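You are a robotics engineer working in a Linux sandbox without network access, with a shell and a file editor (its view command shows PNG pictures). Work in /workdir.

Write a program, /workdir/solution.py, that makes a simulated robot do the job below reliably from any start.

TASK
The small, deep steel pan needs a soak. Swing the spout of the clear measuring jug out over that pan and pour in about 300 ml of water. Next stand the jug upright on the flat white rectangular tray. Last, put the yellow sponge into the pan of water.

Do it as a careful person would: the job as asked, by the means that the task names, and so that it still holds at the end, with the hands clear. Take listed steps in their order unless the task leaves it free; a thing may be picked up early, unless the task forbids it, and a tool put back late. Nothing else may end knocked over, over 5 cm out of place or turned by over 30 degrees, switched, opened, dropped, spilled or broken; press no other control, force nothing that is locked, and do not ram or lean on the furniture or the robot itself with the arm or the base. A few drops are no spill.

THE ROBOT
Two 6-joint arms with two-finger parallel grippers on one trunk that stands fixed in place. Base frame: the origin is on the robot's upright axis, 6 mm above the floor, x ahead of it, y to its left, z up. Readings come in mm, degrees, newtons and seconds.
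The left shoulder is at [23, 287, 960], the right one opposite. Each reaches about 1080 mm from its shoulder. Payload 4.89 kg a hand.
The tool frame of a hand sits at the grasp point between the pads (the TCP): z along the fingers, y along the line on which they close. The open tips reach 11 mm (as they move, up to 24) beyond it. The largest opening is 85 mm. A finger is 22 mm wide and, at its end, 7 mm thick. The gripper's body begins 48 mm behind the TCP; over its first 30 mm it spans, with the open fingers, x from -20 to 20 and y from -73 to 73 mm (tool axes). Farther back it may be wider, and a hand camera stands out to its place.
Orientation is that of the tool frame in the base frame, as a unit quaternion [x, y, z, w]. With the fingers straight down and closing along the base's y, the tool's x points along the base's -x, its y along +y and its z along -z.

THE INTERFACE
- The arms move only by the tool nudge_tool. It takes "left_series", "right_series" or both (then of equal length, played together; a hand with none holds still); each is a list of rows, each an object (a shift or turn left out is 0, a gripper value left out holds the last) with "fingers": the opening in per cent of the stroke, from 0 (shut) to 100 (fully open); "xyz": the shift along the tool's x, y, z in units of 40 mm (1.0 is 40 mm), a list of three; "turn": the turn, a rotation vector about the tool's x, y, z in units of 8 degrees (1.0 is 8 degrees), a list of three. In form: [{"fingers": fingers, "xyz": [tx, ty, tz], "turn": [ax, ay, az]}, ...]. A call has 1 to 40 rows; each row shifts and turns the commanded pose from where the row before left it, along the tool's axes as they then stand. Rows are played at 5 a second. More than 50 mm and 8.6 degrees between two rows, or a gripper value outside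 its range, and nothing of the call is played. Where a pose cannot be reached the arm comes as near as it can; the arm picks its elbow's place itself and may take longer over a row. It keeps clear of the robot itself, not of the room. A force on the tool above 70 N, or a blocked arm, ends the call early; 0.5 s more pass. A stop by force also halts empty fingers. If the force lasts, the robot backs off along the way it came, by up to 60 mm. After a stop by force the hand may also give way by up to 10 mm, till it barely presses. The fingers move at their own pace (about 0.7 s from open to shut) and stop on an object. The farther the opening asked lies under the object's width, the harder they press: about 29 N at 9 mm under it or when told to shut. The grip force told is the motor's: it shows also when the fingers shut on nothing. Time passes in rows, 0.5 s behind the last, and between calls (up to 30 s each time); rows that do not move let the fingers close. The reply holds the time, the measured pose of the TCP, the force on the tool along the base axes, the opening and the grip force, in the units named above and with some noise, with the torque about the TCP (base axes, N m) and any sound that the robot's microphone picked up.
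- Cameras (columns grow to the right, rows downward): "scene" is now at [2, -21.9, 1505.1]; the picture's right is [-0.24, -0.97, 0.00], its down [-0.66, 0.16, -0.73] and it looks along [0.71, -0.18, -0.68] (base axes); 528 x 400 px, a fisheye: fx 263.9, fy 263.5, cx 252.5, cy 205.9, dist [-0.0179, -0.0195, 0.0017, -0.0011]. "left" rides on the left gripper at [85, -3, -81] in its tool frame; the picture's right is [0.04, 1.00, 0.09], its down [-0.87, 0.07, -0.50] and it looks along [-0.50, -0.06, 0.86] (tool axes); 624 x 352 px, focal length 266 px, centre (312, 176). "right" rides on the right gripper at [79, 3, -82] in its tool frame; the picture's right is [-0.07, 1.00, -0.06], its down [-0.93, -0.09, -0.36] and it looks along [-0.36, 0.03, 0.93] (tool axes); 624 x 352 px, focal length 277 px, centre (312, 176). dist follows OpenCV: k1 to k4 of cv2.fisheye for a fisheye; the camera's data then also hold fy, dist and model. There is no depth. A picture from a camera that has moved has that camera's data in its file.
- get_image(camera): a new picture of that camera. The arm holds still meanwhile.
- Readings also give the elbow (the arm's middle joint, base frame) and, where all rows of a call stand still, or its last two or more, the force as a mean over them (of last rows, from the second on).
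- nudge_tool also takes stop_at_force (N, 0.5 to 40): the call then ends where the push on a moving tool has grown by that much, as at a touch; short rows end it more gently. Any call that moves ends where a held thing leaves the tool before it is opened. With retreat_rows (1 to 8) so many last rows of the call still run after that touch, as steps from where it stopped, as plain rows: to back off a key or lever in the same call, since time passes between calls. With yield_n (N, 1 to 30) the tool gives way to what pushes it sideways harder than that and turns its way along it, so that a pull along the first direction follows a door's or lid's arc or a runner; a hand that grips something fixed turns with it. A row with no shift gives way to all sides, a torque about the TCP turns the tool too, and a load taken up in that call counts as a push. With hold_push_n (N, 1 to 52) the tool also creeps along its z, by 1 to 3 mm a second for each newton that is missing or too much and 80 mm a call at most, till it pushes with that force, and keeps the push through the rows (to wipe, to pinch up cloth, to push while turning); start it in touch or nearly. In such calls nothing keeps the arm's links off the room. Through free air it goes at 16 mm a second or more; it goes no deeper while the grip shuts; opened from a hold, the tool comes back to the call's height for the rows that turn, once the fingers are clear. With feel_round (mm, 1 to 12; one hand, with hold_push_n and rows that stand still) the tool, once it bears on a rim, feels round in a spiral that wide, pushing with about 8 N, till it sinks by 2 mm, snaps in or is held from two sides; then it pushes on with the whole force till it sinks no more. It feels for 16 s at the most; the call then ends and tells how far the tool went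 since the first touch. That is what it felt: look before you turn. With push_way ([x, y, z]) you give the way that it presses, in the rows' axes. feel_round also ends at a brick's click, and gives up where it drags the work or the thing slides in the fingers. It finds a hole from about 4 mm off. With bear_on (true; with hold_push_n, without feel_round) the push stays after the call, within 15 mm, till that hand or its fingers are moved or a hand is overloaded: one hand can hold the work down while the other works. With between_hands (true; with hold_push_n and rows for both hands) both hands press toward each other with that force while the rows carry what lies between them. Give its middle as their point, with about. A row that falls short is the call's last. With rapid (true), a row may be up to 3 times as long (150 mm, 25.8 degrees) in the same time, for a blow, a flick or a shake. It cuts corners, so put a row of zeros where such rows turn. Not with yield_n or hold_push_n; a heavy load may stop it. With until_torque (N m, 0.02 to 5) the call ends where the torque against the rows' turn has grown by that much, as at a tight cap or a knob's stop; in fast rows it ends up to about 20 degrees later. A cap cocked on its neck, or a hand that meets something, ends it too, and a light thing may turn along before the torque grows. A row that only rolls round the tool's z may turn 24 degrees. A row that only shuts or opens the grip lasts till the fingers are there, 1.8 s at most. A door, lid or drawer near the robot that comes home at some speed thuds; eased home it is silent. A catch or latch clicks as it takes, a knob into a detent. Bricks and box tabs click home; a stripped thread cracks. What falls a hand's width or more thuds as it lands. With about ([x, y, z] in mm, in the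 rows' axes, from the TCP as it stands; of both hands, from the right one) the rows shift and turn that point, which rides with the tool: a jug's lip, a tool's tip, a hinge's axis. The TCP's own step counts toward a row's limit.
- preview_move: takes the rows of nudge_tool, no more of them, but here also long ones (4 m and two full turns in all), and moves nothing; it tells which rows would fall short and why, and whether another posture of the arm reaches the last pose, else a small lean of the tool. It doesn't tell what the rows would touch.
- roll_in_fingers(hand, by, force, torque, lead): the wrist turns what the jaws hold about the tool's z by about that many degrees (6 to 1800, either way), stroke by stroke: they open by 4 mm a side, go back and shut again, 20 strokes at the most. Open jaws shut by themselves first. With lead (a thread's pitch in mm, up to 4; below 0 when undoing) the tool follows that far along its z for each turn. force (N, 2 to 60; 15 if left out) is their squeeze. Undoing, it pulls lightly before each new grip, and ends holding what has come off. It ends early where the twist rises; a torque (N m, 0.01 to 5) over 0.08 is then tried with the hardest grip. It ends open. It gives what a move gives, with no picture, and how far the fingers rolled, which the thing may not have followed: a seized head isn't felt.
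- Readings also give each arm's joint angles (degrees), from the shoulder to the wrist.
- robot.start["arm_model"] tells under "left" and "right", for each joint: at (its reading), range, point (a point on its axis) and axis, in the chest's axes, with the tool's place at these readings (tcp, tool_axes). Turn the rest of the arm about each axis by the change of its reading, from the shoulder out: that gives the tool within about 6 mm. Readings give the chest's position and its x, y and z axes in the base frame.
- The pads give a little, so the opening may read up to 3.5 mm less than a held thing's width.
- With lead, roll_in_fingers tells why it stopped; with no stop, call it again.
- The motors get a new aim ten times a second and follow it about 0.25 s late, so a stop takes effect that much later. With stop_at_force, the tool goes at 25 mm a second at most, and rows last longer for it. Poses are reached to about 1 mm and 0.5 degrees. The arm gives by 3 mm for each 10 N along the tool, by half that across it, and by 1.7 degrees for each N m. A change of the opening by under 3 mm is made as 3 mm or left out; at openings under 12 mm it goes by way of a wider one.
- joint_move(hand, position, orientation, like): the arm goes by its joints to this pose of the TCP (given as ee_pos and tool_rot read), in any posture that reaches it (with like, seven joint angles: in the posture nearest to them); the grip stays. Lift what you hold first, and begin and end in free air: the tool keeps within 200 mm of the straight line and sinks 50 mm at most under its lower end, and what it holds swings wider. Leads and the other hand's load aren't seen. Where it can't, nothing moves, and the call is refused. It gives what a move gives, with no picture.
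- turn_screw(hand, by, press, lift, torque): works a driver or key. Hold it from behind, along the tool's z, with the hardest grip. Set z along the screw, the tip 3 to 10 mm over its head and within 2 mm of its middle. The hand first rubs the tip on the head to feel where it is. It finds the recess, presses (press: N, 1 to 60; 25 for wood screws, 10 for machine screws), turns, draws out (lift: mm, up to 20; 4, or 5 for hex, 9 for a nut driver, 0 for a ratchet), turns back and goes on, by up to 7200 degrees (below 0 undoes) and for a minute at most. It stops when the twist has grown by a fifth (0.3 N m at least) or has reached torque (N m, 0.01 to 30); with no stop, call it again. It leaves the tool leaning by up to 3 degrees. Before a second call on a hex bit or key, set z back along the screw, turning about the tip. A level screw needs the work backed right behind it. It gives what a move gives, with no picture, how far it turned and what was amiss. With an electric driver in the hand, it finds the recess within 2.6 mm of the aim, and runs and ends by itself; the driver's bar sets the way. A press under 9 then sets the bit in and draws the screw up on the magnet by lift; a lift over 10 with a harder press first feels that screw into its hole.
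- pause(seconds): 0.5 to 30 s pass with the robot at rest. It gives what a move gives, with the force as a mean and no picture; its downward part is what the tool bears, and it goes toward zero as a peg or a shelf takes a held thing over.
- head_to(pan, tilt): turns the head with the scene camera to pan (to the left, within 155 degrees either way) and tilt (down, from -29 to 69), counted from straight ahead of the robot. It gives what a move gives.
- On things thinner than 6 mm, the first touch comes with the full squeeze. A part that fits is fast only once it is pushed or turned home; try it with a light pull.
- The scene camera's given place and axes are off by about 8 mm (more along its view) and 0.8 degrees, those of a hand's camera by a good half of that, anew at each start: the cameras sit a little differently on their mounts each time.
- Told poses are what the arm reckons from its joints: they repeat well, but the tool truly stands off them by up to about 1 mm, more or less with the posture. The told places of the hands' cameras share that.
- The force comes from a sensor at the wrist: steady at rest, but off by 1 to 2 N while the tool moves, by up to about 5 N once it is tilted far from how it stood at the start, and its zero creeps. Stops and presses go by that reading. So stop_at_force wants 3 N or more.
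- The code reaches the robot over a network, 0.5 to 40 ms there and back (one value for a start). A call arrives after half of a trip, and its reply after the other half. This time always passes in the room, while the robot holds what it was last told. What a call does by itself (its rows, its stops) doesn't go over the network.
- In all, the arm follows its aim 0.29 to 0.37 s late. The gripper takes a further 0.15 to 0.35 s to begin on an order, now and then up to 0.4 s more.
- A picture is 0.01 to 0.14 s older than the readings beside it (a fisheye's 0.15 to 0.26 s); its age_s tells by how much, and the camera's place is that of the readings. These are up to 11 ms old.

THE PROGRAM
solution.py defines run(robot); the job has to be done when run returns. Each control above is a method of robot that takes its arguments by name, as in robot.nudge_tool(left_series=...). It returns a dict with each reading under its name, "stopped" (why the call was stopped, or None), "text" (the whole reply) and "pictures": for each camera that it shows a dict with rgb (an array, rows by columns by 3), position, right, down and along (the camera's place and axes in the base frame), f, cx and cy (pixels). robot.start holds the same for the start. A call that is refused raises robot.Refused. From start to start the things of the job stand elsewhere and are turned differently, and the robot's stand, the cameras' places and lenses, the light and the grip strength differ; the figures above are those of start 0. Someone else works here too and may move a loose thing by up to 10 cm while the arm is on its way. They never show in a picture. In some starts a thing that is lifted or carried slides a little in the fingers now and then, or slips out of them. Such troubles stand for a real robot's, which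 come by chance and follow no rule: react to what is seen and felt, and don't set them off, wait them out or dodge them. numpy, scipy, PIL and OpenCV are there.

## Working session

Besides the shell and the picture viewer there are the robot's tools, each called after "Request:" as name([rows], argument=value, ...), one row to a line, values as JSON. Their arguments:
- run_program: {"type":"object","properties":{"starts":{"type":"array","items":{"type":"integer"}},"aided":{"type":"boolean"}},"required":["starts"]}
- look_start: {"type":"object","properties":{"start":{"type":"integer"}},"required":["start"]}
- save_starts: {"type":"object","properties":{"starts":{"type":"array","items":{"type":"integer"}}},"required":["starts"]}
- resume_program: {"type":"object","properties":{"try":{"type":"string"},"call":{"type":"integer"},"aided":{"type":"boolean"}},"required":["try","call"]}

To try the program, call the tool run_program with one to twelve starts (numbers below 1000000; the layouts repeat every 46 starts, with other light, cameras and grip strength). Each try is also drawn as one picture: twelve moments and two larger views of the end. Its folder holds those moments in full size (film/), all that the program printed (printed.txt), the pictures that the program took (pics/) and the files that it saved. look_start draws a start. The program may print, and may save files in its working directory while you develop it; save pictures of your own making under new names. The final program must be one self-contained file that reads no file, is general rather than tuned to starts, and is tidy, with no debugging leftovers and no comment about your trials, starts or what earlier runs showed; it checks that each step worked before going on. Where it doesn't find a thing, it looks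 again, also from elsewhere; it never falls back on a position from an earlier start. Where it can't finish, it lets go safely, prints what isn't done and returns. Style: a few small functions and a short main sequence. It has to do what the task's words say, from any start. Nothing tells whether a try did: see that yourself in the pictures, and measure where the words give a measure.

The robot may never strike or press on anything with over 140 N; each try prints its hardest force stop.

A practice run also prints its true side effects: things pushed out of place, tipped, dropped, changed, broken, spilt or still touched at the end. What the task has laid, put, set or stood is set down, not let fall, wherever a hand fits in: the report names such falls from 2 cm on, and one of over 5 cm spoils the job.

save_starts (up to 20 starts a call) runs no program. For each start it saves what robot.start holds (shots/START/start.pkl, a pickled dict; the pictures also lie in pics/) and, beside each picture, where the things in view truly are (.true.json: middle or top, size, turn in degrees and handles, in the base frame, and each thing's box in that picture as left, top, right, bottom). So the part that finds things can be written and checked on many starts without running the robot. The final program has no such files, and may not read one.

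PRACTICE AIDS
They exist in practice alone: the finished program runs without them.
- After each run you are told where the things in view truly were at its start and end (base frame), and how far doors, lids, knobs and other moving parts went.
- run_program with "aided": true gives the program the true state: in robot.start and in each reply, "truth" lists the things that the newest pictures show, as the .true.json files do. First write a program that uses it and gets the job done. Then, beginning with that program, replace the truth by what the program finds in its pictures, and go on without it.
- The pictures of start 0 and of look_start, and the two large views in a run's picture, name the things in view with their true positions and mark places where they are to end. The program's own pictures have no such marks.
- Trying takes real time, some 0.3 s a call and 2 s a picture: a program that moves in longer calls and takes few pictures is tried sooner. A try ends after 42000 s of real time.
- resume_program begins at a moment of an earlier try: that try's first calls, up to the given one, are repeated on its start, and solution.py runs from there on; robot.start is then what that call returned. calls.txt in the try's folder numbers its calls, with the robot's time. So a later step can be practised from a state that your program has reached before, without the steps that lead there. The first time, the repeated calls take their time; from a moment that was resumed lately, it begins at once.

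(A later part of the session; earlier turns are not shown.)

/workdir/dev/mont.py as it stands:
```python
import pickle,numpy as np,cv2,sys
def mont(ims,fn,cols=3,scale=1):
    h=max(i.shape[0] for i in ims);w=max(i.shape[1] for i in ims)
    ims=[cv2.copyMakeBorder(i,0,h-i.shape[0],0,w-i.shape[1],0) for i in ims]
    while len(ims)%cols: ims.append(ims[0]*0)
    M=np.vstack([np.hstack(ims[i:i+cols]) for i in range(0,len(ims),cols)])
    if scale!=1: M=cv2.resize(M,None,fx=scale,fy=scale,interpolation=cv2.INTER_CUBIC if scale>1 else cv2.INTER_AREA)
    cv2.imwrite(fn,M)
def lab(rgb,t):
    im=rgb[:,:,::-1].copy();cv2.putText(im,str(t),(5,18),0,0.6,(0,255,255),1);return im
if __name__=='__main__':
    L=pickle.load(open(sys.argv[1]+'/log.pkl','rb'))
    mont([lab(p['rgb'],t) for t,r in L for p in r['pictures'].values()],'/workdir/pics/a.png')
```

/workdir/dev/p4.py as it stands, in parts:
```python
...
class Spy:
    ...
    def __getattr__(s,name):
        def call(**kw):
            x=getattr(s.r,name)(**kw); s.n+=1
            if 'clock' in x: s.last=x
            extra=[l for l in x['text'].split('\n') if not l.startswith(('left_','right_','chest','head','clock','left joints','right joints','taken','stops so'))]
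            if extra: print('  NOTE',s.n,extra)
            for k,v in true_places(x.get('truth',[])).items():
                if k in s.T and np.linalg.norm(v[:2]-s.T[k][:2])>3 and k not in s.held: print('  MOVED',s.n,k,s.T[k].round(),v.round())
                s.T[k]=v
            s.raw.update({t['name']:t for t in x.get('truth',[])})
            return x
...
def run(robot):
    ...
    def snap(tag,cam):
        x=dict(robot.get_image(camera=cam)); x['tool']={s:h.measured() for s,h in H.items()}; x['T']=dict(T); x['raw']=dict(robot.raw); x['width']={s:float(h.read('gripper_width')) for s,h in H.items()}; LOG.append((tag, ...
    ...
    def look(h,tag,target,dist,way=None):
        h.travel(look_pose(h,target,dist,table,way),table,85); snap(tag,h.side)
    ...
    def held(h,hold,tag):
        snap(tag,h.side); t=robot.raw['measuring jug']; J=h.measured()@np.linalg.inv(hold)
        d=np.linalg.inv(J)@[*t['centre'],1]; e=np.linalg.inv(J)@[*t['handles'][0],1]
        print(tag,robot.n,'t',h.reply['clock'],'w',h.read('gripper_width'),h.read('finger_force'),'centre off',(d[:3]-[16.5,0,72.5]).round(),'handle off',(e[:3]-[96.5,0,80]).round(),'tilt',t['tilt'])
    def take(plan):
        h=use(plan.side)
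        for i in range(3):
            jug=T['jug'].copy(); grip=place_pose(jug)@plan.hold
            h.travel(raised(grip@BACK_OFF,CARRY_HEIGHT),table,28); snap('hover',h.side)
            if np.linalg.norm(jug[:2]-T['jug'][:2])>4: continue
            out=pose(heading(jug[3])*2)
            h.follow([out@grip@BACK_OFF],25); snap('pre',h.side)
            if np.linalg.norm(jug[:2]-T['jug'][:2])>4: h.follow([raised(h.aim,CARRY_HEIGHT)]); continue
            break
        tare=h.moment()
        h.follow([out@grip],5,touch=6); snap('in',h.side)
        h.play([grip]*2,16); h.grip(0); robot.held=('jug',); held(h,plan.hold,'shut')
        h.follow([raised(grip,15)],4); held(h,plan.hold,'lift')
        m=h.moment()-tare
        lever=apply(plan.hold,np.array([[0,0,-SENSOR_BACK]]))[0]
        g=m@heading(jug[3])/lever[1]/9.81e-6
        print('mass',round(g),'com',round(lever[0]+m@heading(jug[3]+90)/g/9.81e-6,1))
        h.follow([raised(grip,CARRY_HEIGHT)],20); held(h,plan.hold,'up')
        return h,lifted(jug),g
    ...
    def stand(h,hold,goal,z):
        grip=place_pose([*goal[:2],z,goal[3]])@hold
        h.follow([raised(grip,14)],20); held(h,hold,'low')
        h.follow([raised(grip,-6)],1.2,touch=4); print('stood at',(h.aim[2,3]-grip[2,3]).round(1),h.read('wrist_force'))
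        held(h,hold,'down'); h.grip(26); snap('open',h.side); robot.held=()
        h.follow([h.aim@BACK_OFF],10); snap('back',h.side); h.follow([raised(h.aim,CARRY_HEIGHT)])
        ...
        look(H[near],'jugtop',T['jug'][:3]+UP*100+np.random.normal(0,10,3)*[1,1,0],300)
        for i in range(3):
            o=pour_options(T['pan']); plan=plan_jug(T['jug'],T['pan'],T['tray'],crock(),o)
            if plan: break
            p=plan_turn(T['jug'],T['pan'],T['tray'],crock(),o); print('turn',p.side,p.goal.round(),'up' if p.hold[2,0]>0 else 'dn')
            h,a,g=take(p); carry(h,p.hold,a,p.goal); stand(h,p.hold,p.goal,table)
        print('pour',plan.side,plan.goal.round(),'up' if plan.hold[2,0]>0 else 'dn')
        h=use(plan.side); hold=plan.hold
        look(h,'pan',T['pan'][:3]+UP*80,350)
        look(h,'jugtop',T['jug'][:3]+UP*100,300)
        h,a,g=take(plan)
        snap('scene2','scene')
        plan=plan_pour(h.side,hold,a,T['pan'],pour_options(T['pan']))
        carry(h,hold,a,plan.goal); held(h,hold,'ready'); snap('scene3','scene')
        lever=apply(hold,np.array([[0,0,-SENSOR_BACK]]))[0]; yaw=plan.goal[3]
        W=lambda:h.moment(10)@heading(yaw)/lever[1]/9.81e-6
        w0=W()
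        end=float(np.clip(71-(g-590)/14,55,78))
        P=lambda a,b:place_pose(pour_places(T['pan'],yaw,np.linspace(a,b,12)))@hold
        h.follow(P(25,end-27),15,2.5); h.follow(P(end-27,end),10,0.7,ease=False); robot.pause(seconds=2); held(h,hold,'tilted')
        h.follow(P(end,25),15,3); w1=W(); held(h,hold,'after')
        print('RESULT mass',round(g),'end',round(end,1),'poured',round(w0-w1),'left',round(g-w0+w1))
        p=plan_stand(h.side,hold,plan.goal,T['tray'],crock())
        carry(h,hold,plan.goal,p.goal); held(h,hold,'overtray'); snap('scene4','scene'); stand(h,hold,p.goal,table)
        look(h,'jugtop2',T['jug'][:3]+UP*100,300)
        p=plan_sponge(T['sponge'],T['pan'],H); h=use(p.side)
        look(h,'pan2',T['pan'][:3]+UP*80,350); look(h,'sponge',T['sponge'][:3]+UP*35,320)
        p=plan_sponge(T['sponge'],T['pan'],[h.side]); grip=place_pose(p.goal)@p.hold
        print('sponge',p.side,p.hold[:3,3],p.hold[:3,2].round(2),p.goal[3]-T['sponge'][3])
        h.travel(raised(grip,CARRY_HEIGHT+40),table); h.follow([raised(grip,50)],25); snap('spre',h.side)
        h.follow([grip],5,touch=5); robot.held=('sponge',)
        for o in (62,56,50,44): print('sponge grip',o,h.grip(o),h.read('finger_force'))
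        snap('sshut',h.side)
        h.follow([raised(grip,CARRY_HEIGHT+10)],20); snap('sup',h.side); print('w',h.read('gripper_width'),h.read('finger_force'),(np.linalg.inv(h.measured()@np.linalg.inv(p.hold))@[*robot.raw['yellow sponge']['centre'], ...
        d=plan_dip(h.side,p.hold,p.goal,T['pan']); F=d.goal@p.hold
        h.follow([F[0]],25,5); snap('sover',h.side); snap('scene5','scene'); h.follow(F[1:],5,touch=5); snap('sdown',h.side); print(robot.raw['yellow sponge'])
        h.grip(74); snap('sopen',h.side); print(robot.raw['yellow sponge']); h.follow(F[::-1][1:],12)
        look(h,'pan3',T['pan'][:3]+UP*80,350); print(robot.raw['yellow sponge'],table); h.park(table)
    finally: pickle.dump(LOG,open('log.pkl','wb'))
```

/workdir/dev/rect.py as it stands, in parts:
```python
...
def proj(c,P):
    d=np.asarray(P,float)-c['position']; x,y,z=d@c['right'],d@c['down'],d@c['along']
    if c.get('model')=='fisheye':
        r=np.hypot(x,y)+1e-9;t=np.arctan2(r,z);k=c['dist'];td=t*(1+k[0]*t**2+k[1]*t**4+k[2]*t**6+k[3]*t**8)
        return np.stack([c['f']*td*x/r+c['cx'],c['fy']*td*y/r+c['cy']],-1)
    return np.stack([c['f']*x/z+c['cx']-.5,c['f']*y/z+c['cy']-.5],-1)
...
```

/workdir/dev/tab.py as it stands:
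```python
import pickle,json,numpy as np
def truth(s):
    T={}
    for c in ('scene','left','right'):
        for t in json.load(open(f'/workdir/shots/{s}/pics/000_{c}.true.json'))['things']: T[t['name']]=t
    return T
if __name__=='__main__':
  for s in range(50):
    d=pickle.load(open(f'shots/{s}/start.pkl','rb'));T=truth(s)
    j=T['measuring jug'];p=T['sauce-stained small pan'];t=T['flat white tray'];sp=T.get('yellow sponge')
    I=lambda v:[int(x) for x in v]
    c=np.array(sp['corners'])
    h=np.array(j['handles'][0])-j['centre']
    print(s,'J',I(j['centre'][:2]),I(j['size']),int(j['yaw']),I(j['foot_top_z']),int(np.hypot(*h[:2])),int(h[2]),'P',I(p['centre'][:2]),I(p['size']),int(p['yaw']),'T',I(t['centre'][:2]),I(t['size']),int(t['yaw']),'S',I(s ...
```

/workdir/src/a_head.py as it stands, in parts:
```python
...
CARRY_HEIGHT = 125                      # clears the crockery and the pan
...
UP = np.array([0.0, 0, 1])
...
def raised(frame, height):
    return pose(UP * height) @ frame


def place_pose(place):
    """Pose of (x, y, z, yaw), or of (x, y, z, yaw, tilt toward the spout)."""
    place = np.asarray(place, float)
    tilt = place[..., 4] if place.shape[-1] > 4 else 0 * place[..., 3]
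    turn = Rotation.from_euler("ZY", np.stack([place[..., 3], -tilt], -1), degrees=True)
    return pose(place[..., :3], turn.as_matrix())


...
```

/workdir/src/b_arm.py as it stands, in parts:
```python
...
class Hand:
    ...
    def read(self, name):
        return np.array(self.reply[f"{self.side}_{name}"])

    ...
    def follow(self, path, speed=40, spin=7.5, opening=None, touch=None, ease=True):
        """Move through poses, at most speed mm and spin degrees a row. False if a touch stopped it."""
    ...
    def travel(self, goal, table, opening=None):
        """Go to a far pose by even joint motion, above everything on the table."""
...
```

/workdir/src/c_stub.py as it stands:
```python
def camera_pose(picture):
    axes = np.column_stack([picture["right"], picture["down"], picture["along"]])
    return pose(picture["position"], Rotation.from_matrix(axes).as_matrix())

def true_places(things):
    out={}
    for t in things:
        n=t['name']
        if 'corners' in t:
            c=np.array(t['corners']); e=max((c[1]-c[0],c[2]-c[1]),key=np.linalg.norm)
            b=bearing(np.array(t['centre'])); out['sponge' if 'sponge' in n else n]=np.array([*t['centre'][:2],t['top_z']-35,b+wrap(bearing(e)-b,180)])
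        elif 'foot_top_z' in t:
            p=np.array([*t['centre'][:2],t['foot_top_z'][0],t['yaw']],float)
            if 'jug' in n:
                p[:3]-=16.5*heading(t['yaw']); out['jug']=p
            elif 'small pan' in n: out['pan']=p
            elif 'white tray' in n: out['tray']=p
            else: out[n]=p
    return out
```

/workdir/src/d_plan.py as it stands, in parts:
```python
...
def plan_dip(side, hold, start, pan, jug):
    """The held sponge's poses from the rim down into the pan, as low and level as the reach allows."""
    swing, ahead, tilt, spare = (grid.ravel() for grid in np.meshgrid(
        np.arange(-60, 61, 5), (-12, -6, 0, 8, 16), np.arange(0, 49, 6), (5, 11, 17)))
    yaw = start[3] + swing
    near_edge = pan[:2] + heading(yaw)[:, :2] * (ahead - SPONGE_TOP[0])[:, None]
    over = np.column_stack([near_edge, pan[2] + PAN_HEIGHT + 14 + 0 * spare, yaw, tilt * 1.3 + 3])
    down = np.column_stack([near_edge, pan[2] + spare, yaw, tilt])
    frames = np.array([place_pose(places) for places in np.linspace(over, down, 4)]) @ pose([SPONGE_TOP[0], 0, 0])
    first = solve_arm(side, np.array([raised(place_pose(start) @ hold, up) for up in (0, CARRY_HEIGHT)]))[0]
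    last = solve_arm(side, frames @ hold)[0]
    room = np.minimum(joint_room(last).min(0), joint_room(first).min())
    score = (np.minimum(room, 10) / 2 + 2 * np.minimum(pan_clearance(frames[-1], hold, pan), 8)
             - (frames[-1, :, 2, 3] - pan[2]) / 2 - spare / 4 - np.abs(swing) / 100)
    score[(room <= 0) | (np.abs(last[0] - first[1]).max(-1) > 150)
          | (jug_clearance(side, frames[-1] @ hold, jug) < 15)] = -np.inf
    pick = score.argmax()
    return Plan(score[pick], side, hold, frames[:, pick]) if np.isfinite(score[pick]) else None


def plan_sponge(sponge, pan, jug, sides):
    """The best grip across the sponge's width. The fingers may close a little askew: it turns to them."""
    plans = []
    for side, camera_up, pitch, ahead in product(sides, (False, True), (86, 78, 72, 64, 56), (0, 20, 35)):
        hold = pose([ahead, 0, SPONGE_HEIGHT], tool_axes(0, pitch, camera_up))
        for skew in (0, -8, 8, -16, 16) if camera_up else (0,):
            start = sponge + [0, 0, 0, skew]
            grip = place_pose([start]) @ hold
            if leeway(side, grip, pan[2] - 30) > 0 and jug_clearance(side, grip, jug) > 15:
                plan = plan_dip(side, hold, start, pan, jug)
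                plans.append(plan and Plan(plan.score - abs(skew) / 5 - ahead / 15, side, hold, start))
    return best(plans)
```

```bash
cd /workdir; sed -i 's/242, 55$/242, 50/' src/b_arm.py; sed -i 's/jug) < 15)/jug) < 0)/; s/jug) > 15:/jug) > 0:/' src/d_plan.py; cd dev; python3 plantest.py | awk '{print}' | cut -c1-150 | grep -E 'NONE|score-'
```

```text
0 65 right way-90 pitch38 dn score13 yaw110  | S right way0 pitch64 up score-10 yaw5 ahead35 skew8 h26 tilt24 yaw-5 cl4.0 3.2
2 -49 NONE right way90 pitch38 up score4 yaw300 | S left way0 pitch64 up score7 yaw12 ahead20 skew8 h10 tilt6 yaw7 cl9.5 2.7
9 -30 right way-90 pitch38 dn score9 yaw110  | S right way0 pitch64 up score-6 yaw12 ahead35 skew16 h21 tilt18 yaw2 cl5.8 4.2
14 16 right way-90 pitch38 dn score10 yaw120  | S left way0 pitch86 up score-5 yaw9 ahead35 skew8 h36 tilt36 yaw4 cl8.0 2.8
15 -7 NONE right way90 pitch46 up score19 yaw20 | S left way0 pitch86 dn score17 yaw4 ahead0 skew0 h5 tilt0 yaw-16 cl10.1 3.1
20 -75 NONE right way90 pitch46 dn score21 yaw220 | S left way0 pitch72 up score13 yaw13 ahead20 skew8 h5 tilt0 yaw13 cl10.3 3.0
21 -123 left way90 pitch38 dn score23 yaw250  | S left way0 pitch86 up score-4 yaw15 ahead35 skew16 h36 tilt36 yaw10 cl8.0 2.7
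22 175 left way90 pitch38 dn score19 yaw250  | S left way0 pitch64 up score-4 yaw9 ahead20 skew8 h10 tilt6 yaw-1 cl2.8 2.4
24 -4 right way-90 pitch46 dn score13 yaw110  | S right way0 pitch64 up score-4 yaw11 ahead0 skew16 h5 tilt0 yaw1 cl1.1 2.0
31 -28 NONE right way90 pitch38 up score3 yaw20 | S left way0 pitch64 up score12 yaw10 ahead20 skew8 h5 tilt0 yaw15 cl8.1 2.2
33 129 left way-90 pitch38 dn score3 yaw90  | S left way0 pitch86 up score-6 yaw5 ahead35 skew8 h36 tilt36 yaw5 cl7.9 1.6
35 -31 right way-90 pitch38 dn score9 yaw110  | S left way0 pitch86 up score-6 yaw6 ahead35 skew8 h36 tilt36 yaw1 cl7.8 1.7
41 81 left way-90 pitch38 dn score5 yaw100  | S left way0 pitch64 up score-0 yaw10 ahead35 skew8 h16 tilt12 yaw10 cl6.2 1.5
42 82 NONE right way-90 pitch38 dn score15 yaw180 | S left way0 pitch86 up score-13 yaw5 ahead20 skew8 h48 tilt36 yaw5 cl9.0 3.2
45 -162 left way90 pitch38 dn score19 yaw250  | S left way0 pitch78 up score-2 yaw7 ahead35 skew0 h26 tilt24 yaw2 cl7.4 1.7
```

```bash
cd /workdir; python3 - <<'E'
s=open('dev/p4.py').read()
s=s.replace("plan_sponge(T['sponge'],T['pan'],H)","plan_sponge(T['sponge'],T['pan'],T['jug'],H)").replace("plan_sponge(T['sponge'],T['pan'],[h.side])","plan_sponge(T['sponge'],T['pan'],T['jug'],[h.side])").replace("p.goal,T['pan']); F=","p.goal,T['pan'],T['jug']); F=")
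s=s.replace("and k not in s.held:","and k not in s.held and 'dirty' not in k:")
s=s.replace("print('  MOVED',s.n,k,","print('  MOVED',s.n,s.last['clock'],s.last['left_ee_pos'],s.last['right_ee_pos'],k,")
s=s.replace("h.follow([raised(grip,14)],20)","h.follow([raised(grip,26)],20)")
s=s.replace("71-(g-590)/14","69-(g-590)/14")
s=s.replace("look(h,'pan',T['pan'][:3]+UP*80,350)\n","look(h,'pan',T['pan'][:3]+UP*80,350); look(h,'tray',T['tray'][:3],400)\n")
s=s.replace("if extra: print","extra=[l for l in extra if 'hardest' not in l and 'as much as was asked' not in l]\n            if extra: print")
s=s.replace("""        p=plan_sponge(T['sponge'],T['pan'],T['jug'],[h.side]); grip=place_pose(p.goal)@p.hold
        print('sponge',p.side,p.hold[:3,3],p.hold[:3,2].round(2),p.goal[3]-T['sponge'][3])
        h.travel(raised(grip,CARRY_HEIGHT+40),table); h.follow([raised(grip,50)],25); snap('spre',h.side)
""","""        for i in range(3):
            S=T['sponge'].copy(); p=plan_sponge(S,T['pan'],T['jug'],[h.side]); grip=place_pose(p.goal)@p.hold
            print('sponge',p.side,p.hold[:3,3],p.hold[:3,2].round(2),p.goal[3]-T['sponge'][3])
            h.travel(raised(grip,CARRY_HEIGHT+40),table); snap('shover',h.side); h.follow([raised(grip,50)],25); snap('spre',h.side)
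            if np.linalg.norm(S[:2]-T['sponge'][:2])<4: break
""")
s=s.replace("for o in (62,56,50,44): print","for o in (44,): print").replace("; print(robot.raw['yellow sponge'])\n","\n").replace("print(robot.raw['yellow sponge']); h.follow","h.follow").replace("print(robot.raw['yellow sponge'],table)","print(robot.raw['yellow sponge']['centre'],robot.raw['yellow sponge']['top_z']-table,T['pan'])")
s=s.replace("        print(tag,robot.n,'t'","        if tag in('lift','ready','after','down'): print(tag,robot.n,'t'")
open('dev/p4.py','w').write(s)
E
cat src/a_head.py src/b_arm.py src/c_stub.py src/d_plan.py dev/p4.py > solution.py; python3 -c "import ast;ast.parse(open('solution.py').read())"
```

```text
(no output)
```

Request:
run_program(starts=[1,3,6,9,11,13,14,16,21,27,33,42], aided=true)

```text
start 1: the program ran to its end; ended at 174 s after 110 calls; force stops 0; side effects: none; picture: runs/008_start1/film.png
truly, at the start (base frame, mm): measuring jug middle [652.0, -88.0, 955.0], turned 113.0 degrees; sauce-stained small pan middle [986.0, 225.0, 933.0], turned 118.0 degrees; flat white tray middle [607.0, 196.0, 889.0], turned 20.0 degrees; yellow sponge middle [803.0, 309.0, 901.0]
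truly, at the end (base frame, mm): measuring jug middle [622.0, 202.0, 959.0], turned 46.0 degrees; sauce-stained small pan middle [986.0, 225.0, 933.0], turned 118.0 degrees; flat white tray middle [607.0, 196.0, 889.0], turned 20.0 degrees; yellow sponge middle [981.0, 228.0, 905.0]
pour left [ 938.  373. 1040.  100.   25.] dn
lift 32 t 51.7 w 10.4 24.0 centre off [ 0. -5. -5.] handle off [-0. -7. -1.] tilt 4
mass 627 com 6.4
ready 45 t 68.6 w 10.4 23.4 centre off [ 0. -6. -5.] handle off [ 1. -6. -0.] tilt 28
after 72 t 106.2 w 10.1 23.8 centre off [-0. -6. -3.] handle off [-0. -6. -1.] tilt 28
RESULT mass 627 end 66.4 poured 332 left 295
stood at 9.3 [-0.1  1.2 -2.5]
down 79 t 117.0 w 10.1 23.8 centre off [-0. -7. -5.] handle off [-1. -7. -1.] tilt 2
sponge left [20.  0. 35.] [ 0.44  0.   -0.9 ] 16.0
sponge grip 44 45.9 6.2
w 44.8 4.0 [-1.  3.  7.  1.]
[981.0, 228.0, 905.0] 39.0 [986. 225. 883. 118.]

start 3: the program ran to its end; ended at 169 s after 110 calls; force stops 0; side effects: none; picture: runs/008_start3/film.png
truly, at the start (base frame, mm): measuring jug middle [609.0, -335.0, 945.0], turned -4.0 degrees; sauce-stained small pan middle [835.0, 37.0, 922.0], turned 32.0 degrees; flat white tray middle [559.0, 103.0, 878.0], turned -90.0 degrees; yellow sponge middle [756.0, 205.0, 890.0]
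truly, at the end (base frame, mm): measuring jug middle [572.0, 119.0, 949.0], turned 93.0 degrees; sauce-stained small pan middle [835.0, 37.0, 922.0], turned 32.0 degrees; flat white tray middle [559.0, 103.0, 878.0], turned -90.0 degrees; yellow sponge middle [835.0, 39.0, 894.0]; dirty crew mug middle [578.0, -607.0, 915.0], turned 175.0 degrees
pour right [ 813.  181. 1029.   90.   25.] dn
  MOVED 25 39.7 [328.2, 568.8, 1269.1] [691.2, -333.1, 963.5] jug [ 593. -334.  872.   -4.] [ 588. -338.  872.   -4.]
  MOVED 28 43.0 [328.2, 568.8, 1269.1] [689.5, -333.0, 964.4] jug [ 589. -339.  872.   -3.] [ 592. -342.  872.   -2.]
lift 31 t 45.4 w 10.4 24.5 centre off [ 0. -8. -6.] handle off [ 0. -5. -1.] tilt 4
mass 719 com 14.6
ready 44 t 63.3 w 10.8 25.5 centre off [  1.  -9. -19.] handle off [  0.  -7. -11.] tilt 32
after 71 t 100.6 w 10.0 25.3 centre off [  1. -12. -16.] handle off [  1.  -8. -11.] tilt 29
RESULT mass 719 end 59.8 poured 203 left 515
stood at 19.0 [-1.8  0.4  0.9]
down 78 t 109.4 w 10.0 25.3 centre off [ -0. -13. -16.] handle off [ -0.  -8. -14.] tilt 0
sponge left [ 0.  0. 35.] [ 0.07  0.   -1.  ] 0.0
sponge grip 44 46.8 7.7
w 46.0 6.6 [-1.  0.  9.  1.]
[835.0, 39.0, 894.0] 39.0 [835.  37. 872.  32.]

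start 6: the program ran to its end; ended at 161 s after 109 calls; force stops 0; side effects: none; picture: runs/008_start6/film.png
truly, at the start (base frame, mm): measuring jug middle [694.0, 190.0, 953.0], turned -22.0 degrees; sauce-stained small pan middle [687.0, 801.0, 930.0], turned -135.0 degrees; flat white tray middle [567.0, 432.0, 886.0], turned -68.0 degrees; yellow sponge middle [558.0, 682.0, 898.0]
truly, at the end (base frame, mm): measuring jug middle [583.0, 430.0, 957.0], turned -50.0 degrees; sauce-stained small pan middle [687.0, 801.0, 930.0], turned -135.0 degrees; flat white tray middle [567.0, 432.0, 886.0], turned -68.0 degrees; yellow sponge middle [687.0, 801.0, 902.0]
pour left [ 788.  687. 1037.  320.   25.] dn
  MOVED 25 40.6 [767.1, 152.6, 972.1] [328.0, -569.0, 1269.0] jug [679. 196. 880. -22.] [676. 203. 880. -21.]
  MOVED 27 41.7 [765.4, 152.8, 972.3] [328.0, -569.0, 1269.0] jug [676. 203. 880. -21.] [679. 203. 880. -22.]
lift 31 t 45.8 w 10.0 41.1 centre off [ 0.  9. -5.] handle off [ 0.  7. -1.] tilt 3
mass 599 com 8.5
ready 44 t 62.4 w 10.0 40.9 centre off [ 0.  9. -5.] handle off [-0.  7. -2.] tilt 28
after 71 t 100.7 w 10.0 40.6 centre off [-0.  9. -4.] handle off [ 0.  7. -1.] tilt 28
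RESULT mass 599 end 68.4 poured 295 left 304
stood at 9.2 [-2.2 -0.3 -1.2]
down 78 t 111.9 w 10.0 40.9 centre off [ 0.  8. -4.] handle off [ 0.  8. -1.] tilt 2
sponge left [ 0.  0. 35.] [ 0.07  0.   -1.  ] 0.0
sponge grip 44 46.0 8.2
w 45.2 6.2 [ 1. -1.  8.  1.]
[687.0, 801.0, 902.0] 39.0 [ 687.  801.  880. -135.]

start 9: the program crashed; ended at 150 s after 97 calls; force stops 0; side effects: none; picture: runs/008_start9/film.png
truly, at the start (base frame, mm): measuring jug middle [523.0, -344.0, 961.0], turned -30.0 degrees; sauce-stained small pan middle [991.0, -6.0, 938.0], turned -101.0 degrees; flat white tray middle [534.0, 24.0, 894.0], turned 127.0 degrees; yellow sponge middle [789.0, 99.0, 906.0]
truly, at the end (base frame, mm): measuring jug middle [536.0, 40.0, 965.0], turned 104.0 degrees; sauce-stained small pan middle [991.0, -6.0, 938.0], turned -101.0 degrees; flat white tray middle [534.0, 24.0, 894.0], turned 127.0 degrees; yellow sponge middle [785.0, 97.0, 906.0]; dish brush middle [900.0, -216.0, 908.0], turned 23.0 degrees; plug middle [1078.0, 368.0, 921.0], turned -71.0 degrees
pour right [ 922.  124. 1045.  110.   25.] dn
lift 31 t 46.9 w 10.1 38.5 centre off [ 0. -4. -5.] handle off [-0. -6. -1.] tilt 3
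mass 651 com 9.2
ready 44 t 65.7 w 10.1 38.3 centre off [  1.  -4. -12.] handle off [ 1. -7. -8.] tilt 29
after 71 t 103.9 w 10.1 38.6 centre off [ -0.  -4. -20.] handle off [  0.  -9. -18.] tilt 27
RESULT mass 651 end 64.6 poured 296 left 355
stood at 25.2 [ 1.  -0.3 -2.6]
down 78 t 112.9 w 10.1 38.8 centre off [ -0.  -3. -20.] handle off [  0.  -9. -17.] tilt 2
sponge right [35.  0. 35.] [ 0.44  0.   -0.9 ] 16.0
sponge grip 44 44.8 5.1
  NOTE 97 ['stopped in row 7 (right hand): the held thing left the tool; the commanded pose is now the measured one']
Traceback (most recent call last):
  File "solution.py", line 564, in run
    h.follow([raised(grip,CARRY_HEIGHT+10)],20); snap('sup',h.side); print('w',h.read('gripper_width'),h.read('finger_force'),(np.linalg.inv(h.measured()@np.linalg.inv(p.hold))@[*robot.raw['yellow sponge']['centre'],1]).round())
    ~~~~~~~~^^^^^^^^^^^^^^^^^^^^^^^^^^^^^^^^^^^
  File "solution.py", line 224, in follow
    if not self.play(pose(points, turning(at).as_matrix()), opening, touch):
           ~~~~~~~~~^^^^^^^^^^^^^^^^^^^^^^^^^^^^^^^^^^^^^^^^^^^^^^^^^^^^^^^
  File "solution.py", line 208, in play
    raise Trouble(f"the {self.side} arm fell short: {self.reply['stopped'] or 'out of reach'}")
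<run_path>.Trouble: the right arm fell short: stopped in row 7 (right hand): the held thing left the tool; the commanded pose is now the measured one

start 11: the program ran to its end; ended at 179 s after 110 calls; force stops 0; side effects: none; picture: runs/008_start11/film.png
truly, at the start (base frame, mm): measuring jug middle [546.0, -123.0, 951.0], turned -17.0 degrees; sauce-stained small pan middle [878.0, 7.0, 928.0], turned -88.0 degrees; flat white tray middle [566.0, 121.0, 884.0], turned -121.0 degrees; yellow sponge middle [804.0, 191.0, 896.0]
truly, at the end (base frame, mm): measuring jug middle [573.0, 138.0, 955.0], turned 112.0 degrees; sauce-stained small pan middle [878.0, 7.0, 928.0], turned -88.0 degrees; flat white tray middle [566.0, 121.0, 884.0], turned -121.0 degrees; yellow sponge middle [885.0, 7.0, 900.0]; dirty crew mug middle [549.0, -468.0, 921.0], turned -126.0 degrees
pour right [ 856.  166. 1035.   90.   25.] dn
  MOVED 25 40.3 [328.0, 569.2, 1269.0] [626.8, -139.4, 970.5] jug [ 530. -118.  878.  -17.] [ 524. -120.  878.  -16.]
  MOVED 28 43.7 [327.9, 569.3, 1269.0] [624.3, -138.7, 970.9] jug [ 524. -123.  878.  -14.] [ 527. -126.  878.  -13.]
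lift 31 t 46.1 w 10.0 25.7 centre off [ 1. -8. -5.] handle off [-1. -2. -1.] tilt 3
mass 575 com 16.1
ready 44 t 63.3 w 10.0 26.1 centre off [-0. -8. -6.] handle off [-0. -3. -1.] tilt 28
after 71 t 102.7 w 10.0 25.7 centre off [ 1. -8. -4.] handle off [-0. -3. -2.] tilt 28
RESULT mass 575 end 70.1 poured 297 left 278
stood at 8.7 [-0.4 -0.7 -1.2]
down 78 t 113.4 w 10.0 25.6 centre off [ 0. -9. -4.] handle off [ 0. -3. -2.] tilt 1
sponge left [ 0.  0. 35.] [ 0.21  0.   -0.98] 8.0
sponge grip 44 46.0 7.8
w 45.1 5.8 [ 0. -1.  6.  1.]
[885.0, 7.0, 900.0] 39.0 [878.   7. 878. -88.]

start 13: the program ran to its end; ended at 167 s after 110 calls; force stops 0; side effects: none; picture: runs/008_start13/film.png
truly, at the start (base frame, mm): measuring jug middle [320.0, -576.0, 959.0], turned -164.0 degrees; sauce-stained small pan middle [842.0, -569.0, 937.0], turned -43.0 degrees; flat white tray middle [552.0, -448.0, 893.0], turned 63.0 degrees; yellow sponge middle [771.0, -385.0, 904.0]
truly, at the end (base frame, mm): measuring jug middle [569.0, -446.0, 963.0], turned 48.0 degrees; sauce-stained small pan middle [842.0, -569.0, 937.0], turned -43.0 degrees; flat white tray middle [552.0, -448.0, 893.0], turned 63.0 degrees; yellow sponge middle [842.0, -569.0, 908.0]; dirty crew mug middle [118.0, -729.0, 929.0], turned 126.0 degrees
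pour right [ 902. -421. 1044.   60.   25.] up
  MOVED 25 36.8 [328.0, 568.7, 1269.1] [243.1, -605.1, 979.2] jug [ 336. -571.  887. -164.] [ 340. -565.  887. -164.]
  MOVED 27 38.5 [328.1, 568.8, 1269.0] [244.8, -604.9, 979.1] jug [ 340. -565.  887. -164.] [ 337. -564.  887. -163.]
lift 31 t 42.1 w 10.1 38.0 centre off [ 1. -8. -6.] handle off [-0. -5. -2.] tilt 3
mass 698 com 12.0
ready 45 t 64.7 w 10.1 37.5 centre off [  1. -12. -22.] handle off [  0.  -5. -17.] tilt 29
after 72 t 102.2 w 10.1 37.3 centre off [  1. -11. -22.] handle off [  0.  -5. -17.] tilt 29
RESULT mass 698 end 61.3 poured 258 left 440
stood at 21.6 [-0.8 -1.1 -0.2]
down 79 t 111.0 w 10.1 37.6 centre off [ -0.  -9. -19.] handle off [ -0.  -7. -18.] tilt 0
sponge right [ 0.  0. 35.] [ 0.07  0.   -1.  ] 0.0
sponge grip 44 45.1 8.0
w 44.8 6.7 [ 1.  0. 10.  1.]
[842.0, -569.0, 908.0] 39.0 [ 842. -569.  887.  -43.]

start 14: the program ran to its end; ended at 177 s after 110 calls; force stops 0; side effects: none; picture: runs/008_start14/film.png
truly, at the start (base frame, mm): measuring jug middle [671.0, -275.0, 957.0], turned 16.0 degrees; sauce-stained small pan middle [993.0, 10.0, 934.0], turned 12.0 degrees; flat white tray middle [632.0, 12.0, 890.0], turned 12.0 degrees; yellow sponge middle [832.0, 140.0, 902.0]; dirty crew mug middle [615.0, -488.0, 927.0], turned -108.0 degrees
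truly, at the end (base frame, mm): measuring jug middle [629.0, 28.0, 961.0], turned 121.0 degrees; sauce-stained small pan middle [993.0, 10.0, 934.0], turned 12.0 degrees; flat white tray middle [632.0, 12.0, 890.0], turned 12.0 degrees; yellow sponge middle [990.0, 13.0, 906.0]; dirty crew mug middle [558.0, -666.0, 927.0], turned 143.0 degrees
pour right [ 896.  139. 1041.  120.   25.] dn
  MOVED 25 38.4 [327.7, 568.7, 1268.6] [747.2, -244.4, 978.8] jug [ 655. -280.  884.   16.] [ 654. -283.  884.   14.]
lift 31 t 43.7 w 9.9 28.8 centre off [ 1. -5. -5.] handle off [-0. -8. -0.] tilt 3
mass 581 com 7.5
ready 44 t 60.6 w 9.9 29.0 centre off [-1. -6. -5.] handle off [-0. -7. -0.] tilt 28
after 71 t 98.9 w 9.9 28.7 centre off [-1. -5. -4.] handle off [-1. -7. -0.] tilt 28
RESULT mass 581 end 69.7 poured 302 left 278
stood at 8.6 [ 2.7  0.4 -2.8]
down 78 t 109.7 w 9.9 28.4 centre off [-1. -6. -4.] handle off [-1. -7. -1.] tilt 2
sponge left [35.  0. 35.] [ 0.07  0.   -1.  ] 8.0
sponge grip 44 46.8 7.0
w 45.9 4.9 [ 0.  1. 10.  1.]
[990.0, 13.0, 906.0] 39.0 [993.  10. 884.  12.]

start 16: the program ran to its end; ended at 178 s after 111 calls; force stops 0; side effects: none; picture: runs/008_start16/film.png
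truly, at the start (base frame, mm): measuring jug middle [584.0, -353.0, 957.0], turned -145.0 degrees; sauce-stained small pan middle [974.0, -77.0, 934.0], turned -68.0 degrees; flat white tray middle [648.0, -131.0, 890.0], turned 90.0 degrees; yellow sponge middle [826.0, 108.0, 902.0]
truly, at the end (base frame, mm): measuring jug middle [646.0, -146.0, 961.0], turned -121.0 degrees; sauce-stained small pan middle [974.0, -77.0, 934.0], turned -68.0 degrees; flat white tray middle [648.0, -131.0, 890.0], turned 90.0 degrees; yellow sponge middle [982.0, -82.0, 906.0]; dirty crew mug middle [576.0, -532.0, 927.0], turned 176.0 degrees
pour left [ 884. -193. 1041.  240.   25.] dn
  MOVED 26 43.0 [510.7, -392.2, 978.1] [327.7, -568.8, 1268.6] jug [ 598. -344.  884. -145.] [ 600. -345.  884. -143.]
lift 32 t 47.8 w 10.1 43.8 centre off [-1.  5. -3.] handle off [-2.  6. -0.] tilt 4
mass 688 com 11.3
ready 45 t 63.5 w 10.1 43.6 centre off [-2.  4. -7.] handle off [-3.  8. -3.] tilt 28
after 72 t 100.5 w 10.1 43.5 centre off [-2.  5. -6.] handle off [-2.  7. -3.] tilt 28
RESULT mass 688 end 62.0 poured 259 left 430
stood at 19.4 [-0.2 -1.  -1. ]
down 79 t 109.6 w 10.1 44.0 centre off [ -1.   4. -12.] handle off [-2.  7. -8.] tilt 3
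sponge right [20.  0. 35.] [ 0.44  0.   -0.9 ] 0.0
sponge grip 44 45.4 8.1
w 44.6 5.9 [ 5.  0. 12.  1.]
[982.0, -82.0, 906.0] 39.0 [974. -77. 884. -68.]

start 21: the program ran to its end; ended at 176 s after 110 calls; force stops 0; side effects: none; picture: runs/008_start21/film.png
truly, at the start (base frame, mm): measuring jug middle [515.0, -291.0, 958.0], turned -123.0 degrees; sauce-stained small pan middle [969.0, 7.0, 936.0], turned 15.0 degrees; flat white tray middle [558.0, 91.0, 892.0], turned -2.0 degrees; yellow sponge middle [784.0, 183.0, 904.0]
truly, at the end (base frame, mm): measuring jug middle [558.0, 77.0, 962.0], turned -107.0 degrees; sauce-stained small pan middle [969.0, 8.0, 936.0], turned 15.0 degrees; flat white tray middle [558.0, 91.0, 892.0], turned -2.0 degrees; yellow sponge middle [954.0, 7.0, 908.0]; dirty crew mug middle [511.0, -472.0, 929.0], turned 161.0 degrees; dirty crew mug middle [540.0, -651.0, 929.0], turned -101.0 degrees
pour left [ 896. -133. 1043.  250.   25.] dn
lift 32 t 49.1 w 9.9 34.1 centre off [ 1.  3. -4.] handle off [ 1.  6. -1.] tilt 4
mass 640 com 4.9
ready 45 t 65.8 w 9.9 33.9 centre off [ 0.  3. -5.] handle off [ 1.  6. -2.] tilt 28
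after 72 t 104.3 w 9.9 33.8 centre off [ 1.  3. -5.] handle off [ 0.  5. -2.] tilt 28
RESULT mass 640 end 65.5 poured 299 left 341
stood at 10.5 [ 0.5 -0.5 -1.1]
down 79 t 115.6 w 9.9 33.5 centre off [-0.  3. -4.] handle off [ 1.  6. -2.] tilt 2
sponge left [35.  0. 35.] [ 0.07  0.   -1.  ] 16.0
sponge grip 44 45.3 5.5
w 44.4 3.8 [-8.  3. 10.  1.]
[954.0, 7.0, 908.0] 39.0 [969.   8. 886.  15.]

start 27: the program ran to its end; ended at 176 s after 110 calls; force stops 0; side effects: none; picture: runs/008_start27/film.png
truly, at the start (base frame, mm): measuring jug middle [617.0, -298.0, 961.0], turned 9.0 degrees; sauce-stained small pan middle [1021.0, 168.0, 938.0], turned -59.0 degrees; flat white tray middle [637.0, 118.0, 894.0], turned 102.0 degrees; yellow sponge middle [842.0, 189.0, 906.0]
truly, at the end (base frame, mm): measuring jug middle [638.0, 132.0, 965.0], turned 107.0 degrees; sauce-stained small pan middle [1021.0, 168.0, 938.0], turned -59.0 degrees; flat white tray middle [637.0, 118.0, 894.0], turned 102.0 degrees; yellow sponge middle [1025.0, 173.0, 910.0]
pour left [ 973.  316. 1045.  100.   25.] dn
lift 32 t 50.0 w 10.0 36.4 centre off [ 1. -4. -5.] handle off [ 1. -5. -1.] tilt 3
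mass 678 com 6.9
ready 45 t 68.6 w 10.0 36.6 centre off [ 1. -4. -5.] handle off [ 0. -6. -2.] tilt 28
after 72 t 106.6 w 10.0 36.6 centre off [ 0. -4. -5.] handle off [ 0. -6. -2.] tilt 28
RESULT mass 678 end 62.7 poured 258 left 420
stood at 9.8 [-0.2  1.8 -0.7]
down 79 t 118.0 w 10.0 36.6 centre off [ 0. -5. -4.] handle off [ 1. -5. -1.] tilt 2
sponge left [35.  0. 35.] [ 0.44  0.   -0.9 ] 8.0
sponge grip 44 46.1 6.4
w 45.6 5.0 [1. 3. 9. 1.]
[1025.0, 173.0, 910.0] 39.0 [1021.  168.  888.  -59.]

start 33: the program ran to its end; ended at 176 s after 110 calls; force stops 0; side effects: none; picture: runs/008_start33/film.png
truly, at the start (base frame, mm): measuring jug middle [595.0, -271.0, 959.0], turned 129.0 degrees; sauce-stained small pan middle [1006.0, 45.0, 937.0], turned -16.0 degrees; flat white tray middle [609.0, 67.0, 893.0], turned 174.0 degrees; yellow sponge middle [852.0, 163.0, 905.0]
truly, at the end (base frame, mm): measuring jug middle [614.0, 85.0, 963.0], turned 107.0 degrees; sauce-stained small pan middle [1006.0, 45.0, 937.0], turned -16.0 degrees; flat white tray middle [609.0, 67.0, 893.0], turned 174.0 degrees; yellow sponge middle [1004.0, 47.0, 909.0]; dirty crew mug middle [594.0, -513.0, 930.0], turned -104.0 degrees
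pour left [ 984.  205. 1044.   90.   25.] dn
lift 32 t 50.3 w 9.9 41.0 centre off [ 0. -4. -5.] handle off [ 0. -5. -2.] tilt 3
mass 574 com 1.9
ready 45 t 68.8 w 9.9 41.3 centre off [  1. -11. -12.] handle off [-0. -5. -8.] tilt 28
after 72 t 107.5 w 9.9 41.4 centre off [  0. -11. -14.] handle off [ -0.  -5. -10.] tilt 28
RESULT mass 574 end 70.1 poured 345 left 229
stood at 21.3 [-1.3  0.6 -1.3]
down 79 t 117.0 w 9.9 40.8 centre off [  1. -11. -14.] handle off [ -0.  -5. -10.] tilt 4
sponge left [35.  0. 35.] [ 0.07  0.   -1.  ] 8.0
sponge grip 44 45.6 6.7
w 45.1 5.0 [-1.  1.  9.  1.]
[1004.0, 47.0, 909.0] 39.0 [1006.   45.  887.  -16.]

start 42: the program ran to its end; ended at 230 s after 149 calls; force stops 0; side effects: none; picture: runs/008_start42/film.png
truly, at the start (base frame, mm): measuring jug middle [555.0, -206.0, 958.0], turned 82.0 degrees; sauce-stained small pan middle [1009.0, 44.0, 936.0], turned 65.0 degrees; flat white tray middle [599.0, 72.0, 892.0], turned -89.0 degrees; yellow sponge middle [824.0, 139.0, 904.0]
truly, at the end (base frame, mm): measuring jug middle [602.0, 56.0, 962.0], turned -106.0 degrees; sauce-stained small pan middle [1009.0, 44.0, 936.0], turned 65.0 degrees; flat white tray middle [599.0, 72.0, 892.0], turned -89.0 degrees; yellow sponge middle [1014.0, 42.0, 908.0]; dirty crew mug middle [573.0, -460.0, 928.0], turned 158.0 degrees; dirty crew mug middle [596.0, -656.0, 928.0], turned -179.0 degrees
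turn right [ 553. -222. 1011.  180.    0.] dn
  MOVED 19 30.9 [327.9, 568.7, 1269.1] [557.9, -124.2, 981.2] jug [ 553. -222.  886.   82.] [ 555. -225.  886.   80.]
lift 25 t 36.1 w 10.5 26.6 centre off [-0. -5. -7.] handle off [-0. -8. -2.] tilt 4
mass 688 com 9.5
stood at 8.1 [-0.1  0.2 -4.7]
down 40 t 59.2 w 10.0 26.6 centre off [ 1. -8. -6.] handle off [ 1. -7. -2.] tilt 3
pour left [ 936.  -98. 1043.  250.   25.] dn
  MOVED 65 99.7 [453.5, -209.1, 983.4] [330.5, -571.3, 1266.8] jug [ 550. -214.  886. -178.] [ 553. -218.  886. -176.]
lift 71 t 105.2 w 10.5 26.5 centre off [-0.  6. -8.] handle off [-1.  8. -3.] tilt 5
mass 673 com 4.8
ready 84 t 122.3 w 10.5 26.5 centre off [-1.  6. -8.] handle off [-1.  9. -3.] tilt 30
after 111 t 160.7 w 10.0 27.3 centre off [-1.  7. -7.] handle off [-1.  9. -3.] tilt 29
RESULT mass 673 end 63.0 poured 317 left 357
stood at 12.2 [ 1.3 -4.2 -2.9]
down 118 t 171.8 w 10.0 26.1 centre off [-0.  7. -6.] handle off [-1.  9. -3.] tilt 2
sponge left [20.  0. 35.] [ 0.07  0.   -1.  ] 8.0
sponge grip 44 47.2 7.6
w 46.5 6.4 [ 1.  2. 11.  1.]
[1014.0, 42.0, 908.0] 39.0 [1009.   44.  886.   65.]
```

```bash
cd /workdir/dev; cat > data.py <<'E'
import pickle,glob,time,sys
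from mont import mont,lab
SRC=('a_head','b_arm','c_stub')
for f in SRC: exec(open(f'/workdir/src/{f}.py').read())
np.set_printoptions(suppress=True,precision=1,linewidth=200)
def logs(pat='00[78]*'):
    for r in sorted(glob.glob(f'/workdir/runs/{pat}')):
        try: yield r.split('/')[-1],[(t,list(x['pictures'])[0],list(x['pictures'].values())[0],x) for t,x in pickle.load(open(r+'/log.pkl','rb'))]
        except FileNotFoundError: pass
E
cat > t2.py <<'E'
from data import *
from rect import proj
ims=[];pads=[]
for r,L in logs('008*'):
    t,c,p,x=L[0]
    u,v=proj(p,(x['T']['jug'][:3]+x['T']['pan'][:3])/2+[0,0,50]).astype(int)
    ims.append(lab(cv2.resize(p['rgb'][max(v-60,0):v+75,max(u-105,0):u+105],None,fx=3,fy=3,interpolation=cv2.INTER_CUBIC),r))
    t,c,p,x=[l for l in L if l[0]=='tray'][0]
    im=(255*(p['rgb'][170:,100:500]/255)**.6).astype(np.uint8)
    pads.append(lab(cv2.resize(im,None,fx=2.3,fy=2.3,interpolation=cv2.INTER_CUBIC),r+c))
mont(ims,'/workdir/pics/a.png');mont(pads[:6],'/workdir/pics/b.png',2)
E
python3 t2.py
```

```text
(no output)
```

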